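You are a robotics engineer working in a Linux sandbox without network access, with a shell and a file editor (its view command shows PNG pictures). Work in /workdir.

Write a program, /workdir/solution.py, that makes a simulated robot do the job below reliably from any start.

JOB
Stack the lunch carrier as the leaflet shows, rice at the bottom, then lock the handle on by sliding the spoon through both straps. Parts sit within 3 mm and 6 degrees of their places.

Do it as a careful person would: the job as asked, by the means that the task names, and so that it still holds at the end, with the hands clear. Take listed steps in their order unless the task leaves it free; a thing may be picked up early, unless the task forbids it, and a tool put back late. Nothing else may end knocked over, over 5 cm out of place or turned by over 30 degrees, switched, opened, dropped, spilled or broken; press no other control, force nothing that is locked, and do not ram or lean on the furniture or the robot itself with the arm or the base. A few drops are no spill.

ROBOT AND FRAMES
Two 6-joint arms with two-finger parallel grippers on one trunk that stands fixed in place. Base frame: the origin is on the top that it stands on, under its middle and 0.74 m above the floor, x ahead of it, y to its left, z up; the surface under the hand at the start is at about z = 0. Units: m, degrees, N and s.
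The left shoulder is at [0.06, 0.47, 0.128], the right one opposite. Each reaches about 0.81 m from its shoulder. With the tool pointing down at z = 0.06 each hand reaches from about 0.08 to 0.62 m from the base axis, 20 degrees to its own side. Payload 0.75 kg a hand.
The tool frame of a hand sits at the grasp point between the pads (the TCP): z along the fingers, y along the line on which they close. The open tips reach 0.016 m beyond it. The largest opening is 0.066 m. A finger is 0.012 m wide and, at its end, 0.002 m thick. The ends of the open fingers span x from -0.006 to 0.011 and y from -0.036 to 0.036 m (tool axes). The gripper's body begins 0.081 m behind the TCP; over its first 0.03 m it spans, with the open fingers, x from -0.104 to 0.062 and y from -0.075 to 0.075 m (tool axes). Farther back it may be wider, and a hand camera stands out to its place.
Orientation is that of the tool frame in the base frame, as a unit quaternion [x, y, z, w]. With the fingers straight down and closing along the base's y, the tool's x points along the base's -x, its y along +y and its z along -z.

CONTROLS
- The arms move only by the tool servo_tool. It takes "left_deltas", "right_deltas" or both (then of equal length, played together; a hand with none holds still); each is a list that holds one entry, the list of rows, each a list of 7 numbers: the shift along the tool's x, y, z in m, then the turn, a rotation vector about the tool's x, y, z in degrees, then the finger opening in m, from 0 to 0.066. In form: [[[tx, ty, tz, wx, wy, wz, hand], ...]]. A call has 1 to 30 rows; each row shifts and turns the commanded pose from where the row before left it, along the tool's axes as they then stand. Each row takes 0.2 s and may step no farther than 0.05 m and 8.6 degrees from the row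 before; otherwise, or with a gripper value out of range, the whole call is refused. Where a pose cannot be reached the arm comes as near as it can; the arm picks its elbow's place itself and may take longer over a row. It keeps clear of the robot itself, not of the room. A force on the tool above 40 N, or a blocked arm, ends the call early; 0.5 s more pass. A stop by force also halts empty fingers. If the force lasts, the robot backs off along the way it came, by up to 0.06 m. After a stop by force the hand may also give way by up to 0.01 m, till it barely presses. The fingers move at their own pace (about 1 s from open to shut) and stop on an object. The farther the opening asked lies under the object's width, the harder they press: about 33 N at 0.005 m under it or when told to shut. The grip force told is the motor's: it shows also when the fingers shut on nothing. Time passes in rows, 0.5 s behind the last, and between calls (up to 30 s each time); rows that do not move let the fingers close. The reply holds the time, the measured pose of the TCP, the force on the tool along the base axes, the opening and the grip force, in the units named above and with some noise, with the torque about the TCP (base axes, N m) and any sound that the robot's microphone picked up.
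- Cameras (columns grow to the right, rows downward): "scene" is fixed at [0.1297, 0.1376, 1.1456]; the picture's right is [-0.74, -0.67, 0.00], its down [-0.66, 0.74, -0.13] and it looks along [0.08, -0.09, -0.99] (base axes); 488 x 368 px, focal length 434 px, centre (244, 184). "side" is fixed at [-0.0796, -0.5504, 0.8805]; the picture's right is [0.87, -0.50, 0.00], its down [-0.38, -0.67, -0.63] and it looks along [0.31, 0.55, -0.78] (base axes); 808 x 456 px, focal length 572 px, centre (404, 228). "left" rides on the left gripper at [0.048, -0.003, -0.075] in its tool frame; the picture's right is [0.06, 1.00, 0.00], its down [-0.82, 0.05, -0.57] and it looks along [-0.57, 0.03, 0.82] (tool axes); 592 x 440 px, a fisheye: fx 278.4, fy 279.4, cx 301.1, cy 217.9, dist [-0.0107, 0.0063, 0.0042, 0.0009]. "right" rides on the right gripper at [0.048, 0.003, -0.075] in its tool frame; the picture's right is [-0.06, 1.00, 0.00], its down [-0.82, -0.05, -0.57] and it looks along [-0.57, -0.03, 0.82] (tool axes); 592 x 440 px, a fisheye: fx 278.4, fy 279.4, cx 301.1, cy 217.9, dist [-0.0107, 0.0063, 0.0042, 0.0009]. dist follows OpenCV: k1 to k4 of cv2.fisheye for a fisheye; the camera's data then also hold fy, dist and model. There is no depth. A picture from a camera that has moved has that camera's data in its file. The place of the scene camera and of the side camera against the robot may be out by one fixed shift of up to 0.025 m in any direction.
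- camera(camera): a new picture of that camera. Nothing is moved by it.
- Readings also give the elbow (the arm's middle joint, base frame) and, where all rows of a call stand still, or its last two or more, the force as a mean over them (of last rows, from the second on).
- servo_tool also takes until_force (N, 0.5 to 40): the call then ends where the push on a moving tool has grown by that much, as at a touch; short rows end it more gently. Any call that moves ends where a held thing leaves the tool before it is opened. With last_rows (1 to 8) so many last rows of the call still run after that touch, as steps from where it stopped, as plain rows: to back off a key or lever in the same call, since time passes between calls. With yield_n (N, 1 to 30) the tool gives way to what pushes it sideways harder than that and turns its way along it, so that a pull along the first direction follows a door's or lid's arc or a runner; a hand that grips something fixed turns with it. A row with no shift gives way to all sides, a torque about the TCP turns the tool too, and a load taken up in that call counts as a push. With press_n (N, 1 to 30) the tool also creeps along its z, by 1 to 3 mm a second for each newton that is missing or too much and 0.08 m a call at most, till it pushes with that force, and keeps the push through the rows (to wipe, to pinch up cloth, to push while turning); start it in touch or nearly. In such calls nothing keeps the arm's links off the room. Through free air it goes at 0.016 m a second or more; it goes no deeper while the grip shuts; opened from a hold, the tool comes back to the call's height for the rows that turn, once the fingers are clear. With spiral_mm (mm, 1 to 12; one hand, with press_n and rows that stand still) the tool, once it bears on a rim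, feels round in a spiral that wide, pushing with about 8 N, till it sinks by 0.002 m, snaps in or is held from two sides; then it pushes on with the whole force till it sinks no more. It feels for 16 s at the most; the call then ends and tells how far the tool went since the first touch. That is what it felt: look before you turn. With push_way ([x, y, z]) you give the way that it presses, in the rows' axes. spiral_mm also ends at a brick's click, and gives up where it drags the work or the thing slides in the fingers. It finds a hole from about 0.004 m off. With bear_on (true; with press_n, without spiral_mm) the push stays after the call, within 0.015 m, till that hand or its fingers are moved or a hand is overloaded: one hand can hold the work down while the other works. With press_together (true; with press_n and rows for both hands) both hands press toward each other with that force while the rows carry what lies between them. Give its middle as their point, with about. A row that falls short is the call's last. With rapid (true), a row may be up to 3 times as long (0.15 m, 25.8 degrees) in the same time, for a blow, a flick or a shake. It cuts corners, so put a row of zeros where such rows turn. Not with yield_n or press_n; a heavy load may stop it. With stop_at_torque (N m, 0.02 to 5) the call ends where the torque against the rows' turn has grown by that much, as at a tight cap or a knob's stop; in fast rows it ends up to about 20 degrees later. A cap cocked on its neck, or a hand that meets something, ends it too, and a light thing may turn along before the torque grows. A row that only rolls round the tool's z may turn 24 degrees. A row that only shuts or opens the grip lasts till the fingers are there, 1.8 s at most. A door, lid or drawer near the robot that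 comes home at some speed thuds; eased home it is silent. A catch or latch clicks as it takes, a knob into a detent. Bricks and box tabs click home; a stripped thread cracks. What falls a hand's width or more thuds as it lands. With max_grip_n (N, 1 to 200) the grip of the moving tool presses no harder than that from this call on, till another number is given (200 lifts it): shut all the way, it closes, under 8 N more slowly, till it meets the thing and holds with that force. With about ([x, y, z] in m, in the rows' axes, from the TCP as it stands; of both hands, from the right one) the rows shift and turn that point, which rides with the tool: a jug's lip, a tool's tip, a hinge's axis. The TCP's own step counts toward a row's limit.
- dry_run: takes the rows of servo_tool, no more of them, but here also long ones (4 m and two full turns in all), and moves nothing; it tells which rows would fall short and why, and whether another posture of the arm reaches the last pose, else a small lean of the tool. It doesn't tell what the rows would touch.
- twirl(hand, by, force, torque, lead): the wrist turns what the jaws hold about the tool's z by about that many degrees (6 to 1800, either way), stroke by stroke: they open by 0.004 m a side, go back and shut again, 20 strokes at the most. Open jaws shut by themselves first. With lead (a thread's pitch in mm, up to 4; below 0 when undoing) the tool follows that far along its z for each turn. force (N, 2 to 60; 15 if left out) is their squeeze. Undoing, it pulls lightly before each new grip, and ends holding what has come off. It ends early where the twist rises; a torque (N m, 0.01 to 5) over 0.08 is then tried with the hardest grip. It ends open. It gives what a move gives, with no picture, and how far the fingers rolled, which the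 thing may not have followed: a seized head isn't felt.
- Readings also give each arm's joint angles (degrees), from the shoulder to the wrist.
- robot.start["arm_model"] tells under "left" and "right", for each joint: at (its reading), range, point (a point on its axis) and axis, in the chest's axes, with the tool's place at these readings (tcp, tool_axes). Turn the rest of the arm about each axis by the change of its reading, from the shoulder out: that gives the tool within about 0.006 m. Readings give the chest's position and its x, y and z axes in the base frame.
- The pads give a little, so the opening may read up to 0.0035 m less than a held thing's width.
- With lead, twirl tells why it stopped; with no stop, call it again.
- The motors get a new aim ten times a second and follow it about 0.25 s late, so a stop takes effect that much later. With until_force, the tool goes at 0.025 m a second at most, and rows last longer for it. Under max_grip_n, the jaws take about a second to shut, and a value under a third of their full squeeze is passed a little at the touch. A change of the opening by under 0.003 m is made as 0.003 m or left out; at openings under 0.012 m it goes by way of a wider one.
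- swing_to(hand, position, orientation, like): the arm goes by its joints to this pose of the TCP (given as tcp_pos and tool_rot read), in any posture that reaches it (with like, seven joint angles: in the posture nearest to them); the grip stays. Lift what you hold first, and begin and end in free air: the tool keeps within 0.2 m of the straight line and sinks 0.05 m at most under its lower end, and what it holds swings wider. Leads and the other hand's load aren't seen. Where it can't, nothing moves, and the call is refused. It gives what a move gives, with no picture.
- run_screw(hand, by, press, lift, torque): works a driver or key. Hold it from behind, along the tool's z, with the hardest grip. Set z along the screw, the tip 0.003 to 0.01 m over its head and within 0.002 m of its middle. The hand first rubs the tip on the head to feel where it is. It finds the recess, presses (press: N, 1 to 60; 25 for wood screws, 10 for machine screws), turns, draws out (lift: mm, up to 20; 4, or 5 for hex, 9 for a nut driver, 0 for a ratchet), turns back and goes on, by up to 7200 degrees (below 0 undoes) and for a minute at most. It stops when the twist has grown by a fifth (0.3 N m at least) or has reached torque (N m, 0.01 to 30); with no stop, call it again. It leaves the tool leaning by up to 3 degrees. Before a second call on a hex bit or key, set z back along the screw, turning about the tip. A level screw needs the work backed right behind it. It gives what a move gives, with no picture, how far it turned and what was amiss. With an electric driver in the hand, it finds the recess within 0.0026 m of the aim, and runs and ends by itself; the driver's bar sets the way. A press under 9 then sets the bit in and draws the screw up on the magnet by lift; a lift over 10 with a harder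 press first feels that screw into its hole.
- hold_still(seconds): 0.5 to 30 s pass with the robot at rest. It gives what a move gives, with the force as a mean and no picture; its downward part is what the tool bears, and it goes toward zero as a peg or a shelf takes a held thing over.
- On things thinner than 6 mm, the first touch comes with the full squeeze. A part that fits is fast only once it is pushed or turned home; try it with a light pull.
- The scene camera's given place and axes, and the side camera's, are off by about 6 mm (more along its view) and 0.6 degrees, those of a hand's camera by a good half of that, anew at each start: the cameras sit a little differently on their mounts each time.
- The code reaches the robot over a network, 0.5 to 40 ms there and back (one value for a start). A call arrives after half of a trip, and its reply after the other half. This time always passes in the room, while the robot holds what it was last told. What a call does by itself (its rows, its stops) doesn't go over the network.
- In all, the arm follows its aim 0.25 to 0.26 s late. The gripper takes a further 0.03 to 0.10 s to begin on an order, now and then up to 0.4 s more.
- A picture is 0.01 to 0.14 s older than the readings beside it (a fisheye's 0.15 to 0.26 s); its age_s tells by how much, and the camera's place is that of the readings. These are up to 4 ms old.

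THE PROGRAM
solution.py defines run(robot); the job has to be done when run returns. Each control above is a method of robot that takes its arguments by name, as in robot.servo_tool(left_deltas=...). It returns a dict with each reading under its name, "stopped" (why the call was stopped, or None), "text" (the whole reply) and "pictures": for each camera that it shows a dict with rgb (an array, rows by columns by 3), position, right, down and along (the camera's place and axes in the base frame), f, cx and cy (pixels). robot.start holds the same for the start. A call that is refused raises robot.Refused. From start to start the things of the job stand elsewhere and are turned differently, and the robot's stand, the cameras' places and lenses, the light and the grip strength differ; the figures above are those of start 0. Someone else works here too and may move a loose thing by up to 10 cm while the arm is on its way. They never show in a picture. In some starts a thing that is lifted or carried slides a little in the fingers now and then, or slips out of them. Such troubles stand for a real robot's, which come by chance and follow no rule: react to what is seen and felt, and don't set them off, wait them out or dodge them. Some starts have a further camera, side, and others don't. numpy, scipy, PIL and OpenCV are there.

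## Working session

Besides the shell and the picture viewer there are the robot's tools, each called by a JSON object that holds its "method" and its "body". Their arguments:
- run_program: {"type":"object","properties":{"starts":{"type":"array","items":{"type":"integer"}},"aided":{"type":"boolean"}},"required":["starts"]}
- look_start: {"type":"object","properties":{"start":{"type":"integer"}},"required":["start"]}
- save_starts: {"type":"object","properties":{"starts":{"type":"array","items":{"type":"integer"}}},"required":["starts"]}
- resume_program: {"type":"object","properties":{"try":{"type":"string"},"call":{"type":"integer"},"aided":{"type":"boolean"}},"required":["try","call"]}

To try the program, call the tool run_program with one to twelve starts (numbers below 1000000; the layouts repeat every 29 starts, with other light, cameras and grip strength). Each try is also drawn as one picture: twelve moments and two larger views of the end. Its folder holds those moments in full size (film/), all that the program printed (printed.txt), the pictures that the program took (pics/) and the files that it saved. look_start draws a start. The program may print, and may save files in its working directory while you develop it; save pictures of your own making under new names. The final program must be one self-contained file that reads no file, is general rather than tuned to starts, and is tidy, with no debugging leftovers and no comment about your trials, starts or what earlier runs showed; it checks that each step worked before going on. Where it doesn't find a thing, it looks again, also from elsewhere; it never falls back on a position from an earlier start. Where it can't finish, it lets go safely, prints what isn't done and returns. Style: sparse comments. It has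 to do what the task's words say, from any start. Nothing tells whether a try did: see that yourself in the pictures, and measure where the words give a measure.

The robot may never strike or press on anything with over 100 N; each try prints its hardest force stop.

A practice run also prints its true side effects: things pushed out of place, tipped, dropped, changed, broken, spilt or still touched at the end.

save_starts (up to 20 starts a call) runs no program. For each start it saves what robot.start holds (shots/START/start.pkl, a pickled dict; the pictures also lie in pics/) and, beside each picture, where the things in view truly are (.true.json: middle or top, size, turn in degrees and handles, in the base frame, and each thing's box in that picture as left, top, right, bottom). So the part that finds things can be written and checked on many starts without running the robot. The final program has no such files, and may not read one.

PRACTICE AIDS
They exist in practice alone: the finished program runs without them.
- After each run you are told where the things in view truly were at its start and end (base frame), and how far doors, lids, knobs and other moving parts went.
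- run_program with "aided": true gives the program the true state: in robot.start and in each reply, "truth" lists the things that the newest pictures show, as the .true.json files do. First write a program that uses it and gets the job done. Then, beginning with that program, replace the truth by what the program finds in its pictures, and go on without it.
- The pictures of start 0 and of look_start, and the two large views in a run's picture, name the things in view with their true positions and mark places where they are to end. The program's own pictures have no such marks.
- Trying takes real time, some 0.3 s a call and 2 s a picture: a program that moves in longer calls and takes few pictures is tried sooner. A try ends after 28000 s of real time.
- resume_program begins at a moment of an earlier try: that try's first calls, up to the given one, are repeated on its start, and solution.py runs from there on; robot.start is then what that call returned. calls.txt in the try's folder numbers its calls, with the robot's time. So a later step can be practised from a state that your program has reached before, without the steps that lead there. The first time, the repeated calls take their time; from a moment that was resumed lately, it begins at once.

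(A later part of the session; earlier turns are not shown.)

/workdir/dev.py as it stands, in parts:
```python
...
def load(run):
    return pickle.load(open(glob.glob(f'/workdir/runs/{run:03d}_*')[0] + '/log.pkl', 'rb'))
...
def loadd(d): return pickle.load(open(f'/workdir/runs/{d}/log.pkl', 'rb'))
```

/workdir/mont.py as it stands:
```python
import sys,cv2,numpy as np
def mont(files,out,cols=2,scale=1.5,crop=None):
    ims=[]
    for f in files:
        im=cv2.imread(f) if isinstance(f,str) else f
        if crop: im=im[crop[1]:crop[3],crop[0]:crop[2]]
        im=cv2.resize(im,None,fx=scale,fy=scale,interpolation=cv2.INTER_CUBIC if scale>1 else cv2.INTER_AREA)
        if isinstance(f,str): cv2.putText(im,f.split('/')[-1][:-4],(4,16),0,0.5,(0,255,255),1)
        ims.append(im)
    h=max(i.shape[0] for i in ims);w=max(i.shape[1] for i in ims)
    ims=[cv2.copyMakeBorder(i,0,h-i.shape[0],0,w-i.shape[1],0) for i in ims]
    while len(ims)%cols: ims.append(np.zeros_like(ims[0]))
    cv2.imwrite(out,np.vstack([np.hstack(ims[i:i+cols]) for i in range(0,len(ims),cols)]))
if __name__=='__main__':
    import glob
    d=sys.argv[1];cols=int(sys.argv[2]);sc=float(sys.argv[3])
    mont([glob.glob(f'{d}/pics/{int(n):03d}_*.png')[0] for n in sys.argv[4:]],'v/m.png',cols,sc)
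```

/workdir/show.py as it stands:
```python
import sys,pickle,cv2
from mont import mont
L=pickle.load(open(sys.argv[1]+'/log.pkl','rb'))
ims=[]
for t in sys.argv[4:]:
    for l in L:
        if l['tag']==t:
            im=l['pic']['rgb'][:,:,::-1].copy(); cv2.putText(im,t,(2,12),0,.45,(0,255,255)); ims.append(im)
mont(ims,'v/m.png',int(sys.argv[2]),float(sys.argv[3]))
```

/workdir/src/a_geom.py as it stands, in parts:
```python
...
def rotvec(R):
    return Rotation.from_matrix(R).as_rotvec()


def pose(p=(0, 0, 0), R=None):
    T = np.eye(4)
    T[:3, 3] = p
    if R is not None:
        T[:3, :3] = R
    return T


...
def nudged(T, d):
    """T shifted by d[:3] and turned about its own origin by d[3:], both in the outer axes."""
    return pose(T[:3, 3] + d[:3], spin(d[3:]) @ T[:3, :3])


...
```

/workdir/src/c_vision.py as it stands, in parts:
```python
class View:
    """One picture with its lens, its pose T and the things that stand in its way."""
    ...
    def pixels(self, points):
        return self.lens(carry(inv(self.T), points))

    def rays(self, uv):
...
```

View /workdir/v/a.png

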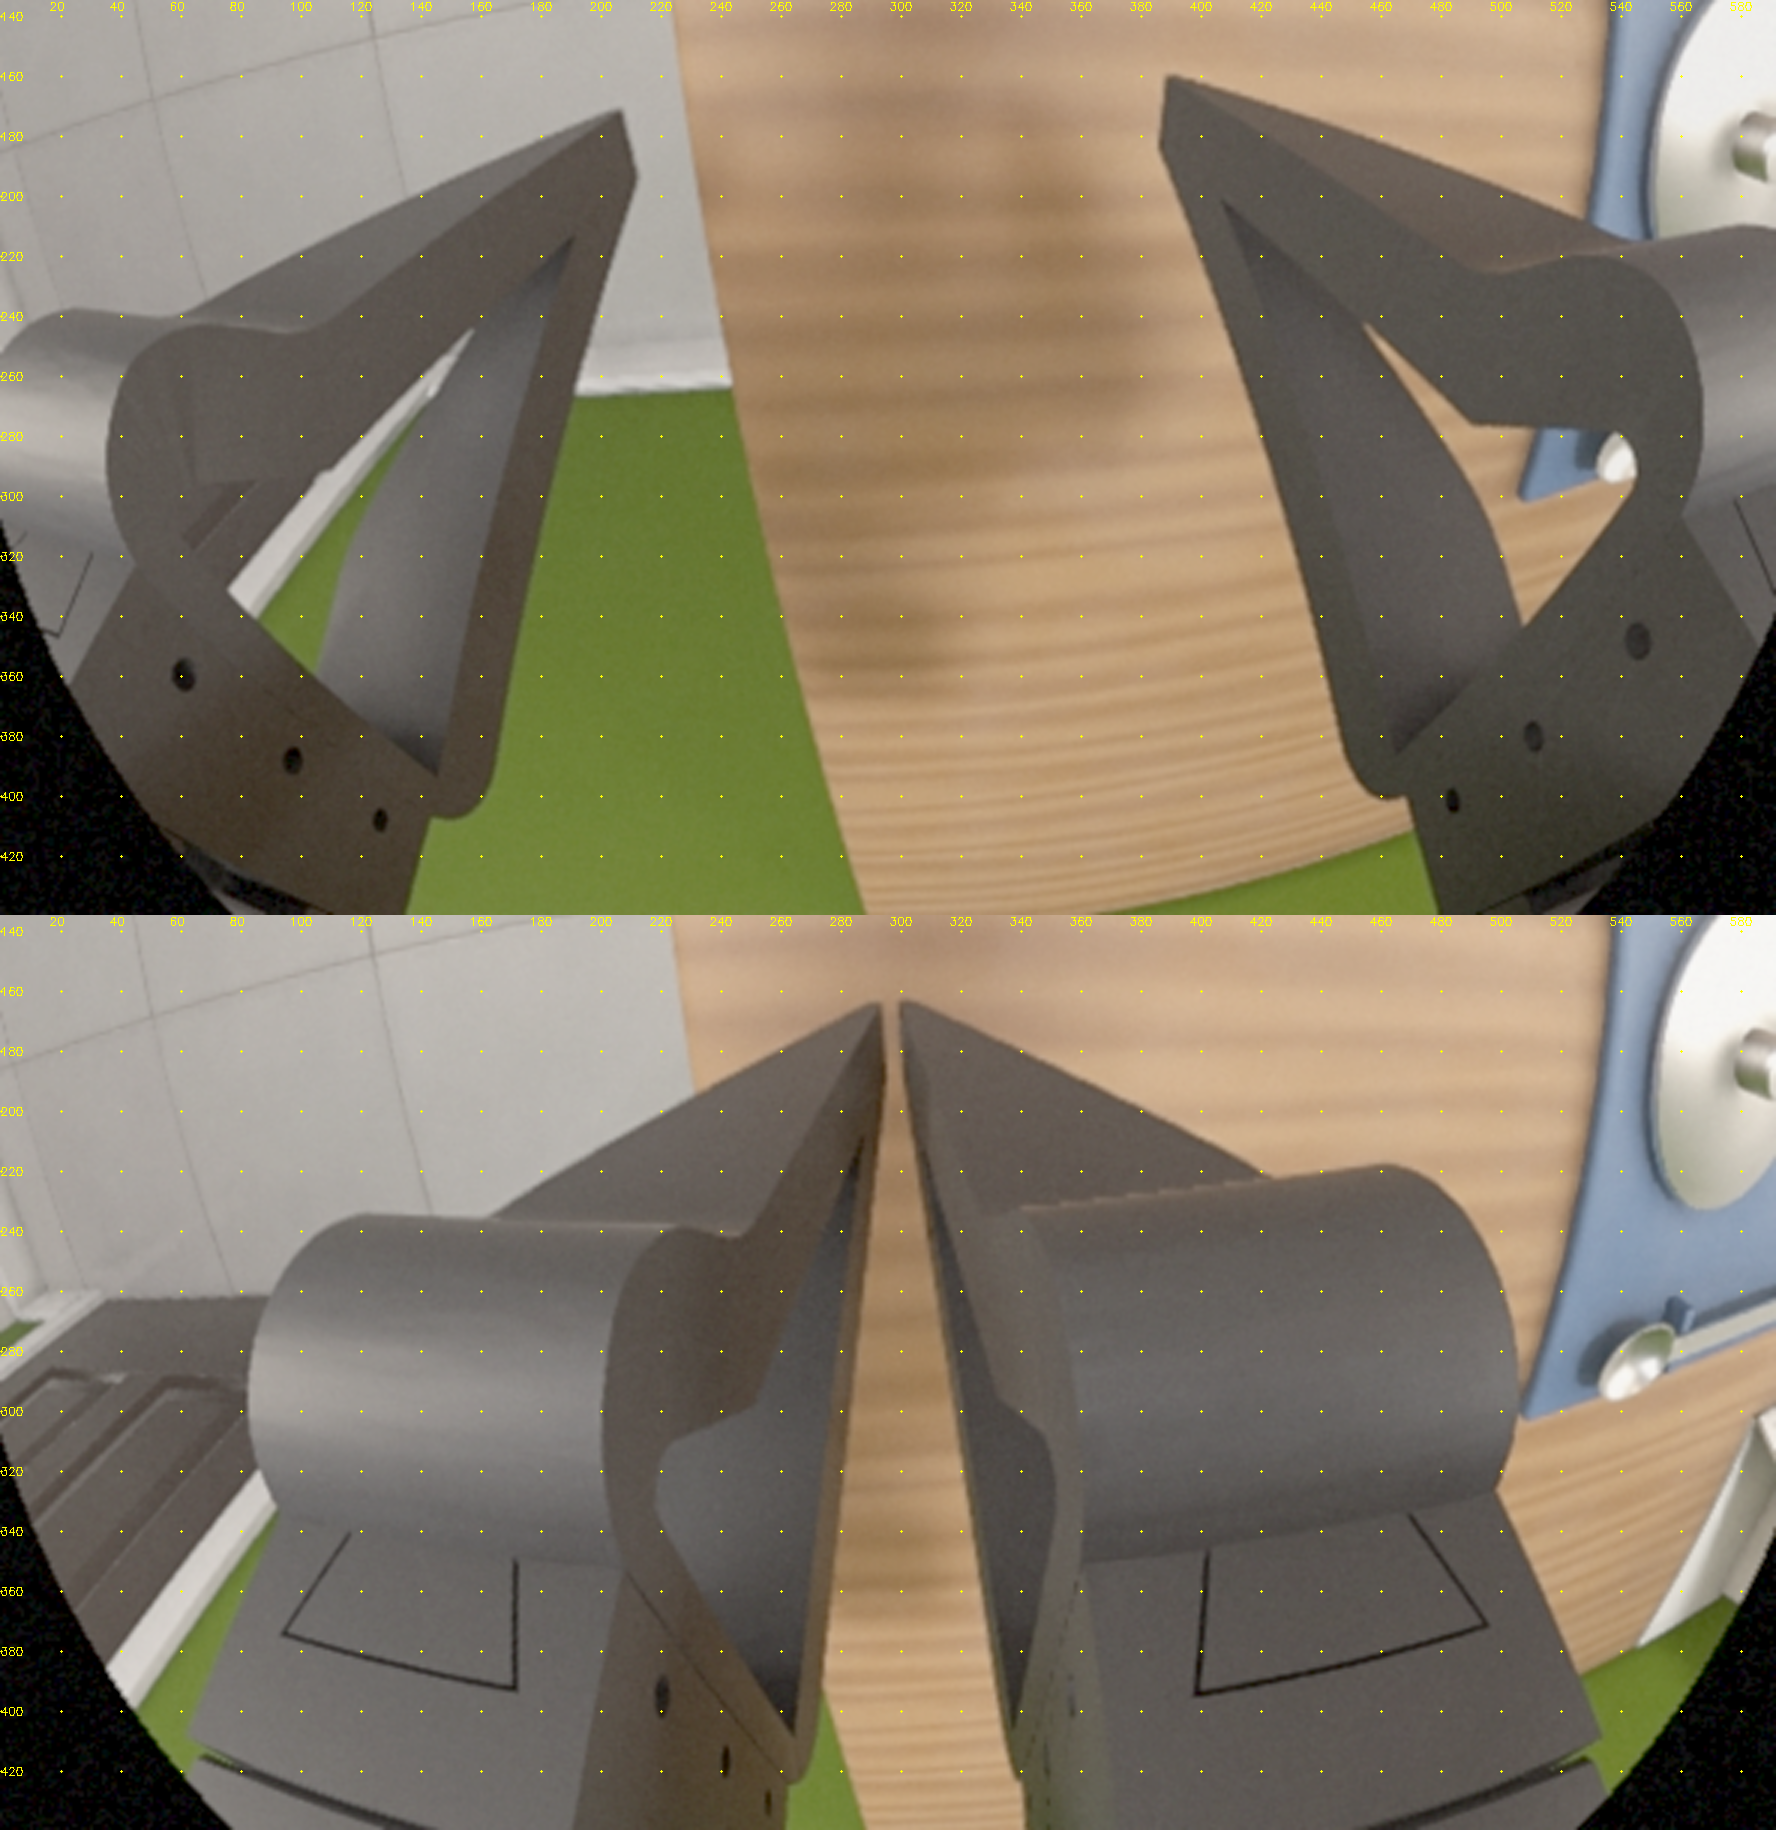

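```bash
cd /workdir; cat > t7.py <<'E'
from t4 import *
L=[l for l in loadd('006_start27') if l['tag']=='open' and l['cam']=='right']
l=L[0]; v=View(l['pic']); tool=pose(l['last']['right_tcp_pos'],Rotation.from_quat(l['last']['right_tool_rot']).as_matrix())
M=inv(tool)@v.T; print(M, rotvec(M[:3,:3])/DEG)
pts={'tiptop':[(-1,66,206.8,171.5),(1,66,388.8,159.5),(-1,2,293.2,163.8),(1,2,299.8,163.2)],
'tipbot':[(-1,66,211.8,193.5),(1,66,385.8,183.8),(-1,2,294.8,187.8)],
'innerbot':[(-1,66,163.8,391.8),(1,66,448.2,385.2),(-1,2,270,413),(1,2,336,413)],
'notch':[(-1,66,103.5,245.2),(1,66,495.2,225.2),(-1,2,246.8,242.2),(1,2,339.5,232.2)],
'bb_in':[(-1,66,44.5,322.8),(1,66,560.5,306.2),(-1,2,206.8,352.8),(1,2,360.2,350.2)],
'base_in':[(-1,66,142.8,407.2),(1,66,468.8,400.2),(-1,2,261,423),(1,2,340,423)],
'barrel_top_out':[(-1,66,24.5,237.8),(1,66,583,210),(-1,2,121.2,234.5),(1,2,462.8,217.8)],
'barrel_top_in':[(-1,66,69.5,243.2),(1,66,527,219.5),(-1,2,228,239.5)],
'wedge_out':[(-1,66,58,240),(1,66,544,214.5),(-1,2,162.8,235.2),(1,2,425,222)],
}
def res(x):
    v.T=nudged(M,np.r_[x[:3]*1e-3,x[3:6]*DEG]); out=[(x[:6]-[1.1,-.5,1,-.4,.2,0])/[.5,.7,.7,.2,.15,.3]]
    for i,(k,obs) in enumerate(pts.items()):
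        P=x[6+3*i:9+3*i]
        for s,o,u,w in obs: out.append((v.pixels(np.array([P[0],s*(o/2+P[1]),P[2]])/1000)-(u,w))/(1 if 'tip' in k else 3))
    return np.concatenate(out)
x=least_squares(res,np.r_[np.zeros(6),np.tile([10,3,-20.],len(pts))]).x
print(x[:6].round(2), res(x).std())
for i,k in enumerate(pts): print(k,x[6+3*i:9+3*i].round(1))
for u,w in [(91.8,332.2),(62.8,409.5),(82,295)]:
    r=v.T[:3,:3]@v.rays(np.array([u,w])); t=(-0.0235-v.T[1,3])/r[1]; print((v.T[:3,3]+t*r)*1000)
for u,w in [(66,415),(170,440),(100,440)]:
    r=v.T[:3,:3]@v.rays(np.array([u,w])); t=(-0.081-v.T[2,3])/r[2]; print('rail',(v.T[:3,3]+t*r)*1000, r)
E
python t7.py; python show.py runs/004_start4 3 1 $(python -c "
import pickle
print(' '.join(dict.fromkeys(l['tag'] for l in pickle.load(open('/workdir/runs/004_start4/log.pkl','rb')))))")
```

```text
[[-0.0602 -0.8164 -0.5743  0.0473]
 [ 0.9982 -0.049  -0.0349  0.0024]
 [ 0.0004 -0.5753  0.8179 -0.0759]
 [ 0.      0.      0.      1.    ]] [-26.8673 -28.571   90.2189]
[ 1.1   1.05  1.   -0.29  0.2  -0.05] 0.6088887635330739
tiptop [ 8.8  0.2 14.8]
tipbot [-0.9  0.2 15. ]
innerbot [-26.4   7.5 -54. ]
notch [ 18.8   7.1 -38.4]
bb_in [ 19.8   7.8 -60.4]
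base_in [-18.1   7.8 -60.2]
barrel_top_out [ 26.1  25.4 -45.2]
barrel_top_in [ 25.6   6.7 -46.4]
wedge_out [ 20.1  22.9 -37.9]
[ 24.0958 -23.5    -62.1534]
[ 23.4604 -23.5    -72.5804]
[ 28.3342 -23.5    -59.7283]
rail [128.5864  87.515  -81.    ] [-0.6892 -0.7227  0.0523]
rail [101.7356  31.1145 -81.    ] [-0.8831 -0.4583  0.1008]
rail [243.7283 164.201  -81.    ] [-0.7719 -0.6353  0.0241]
```

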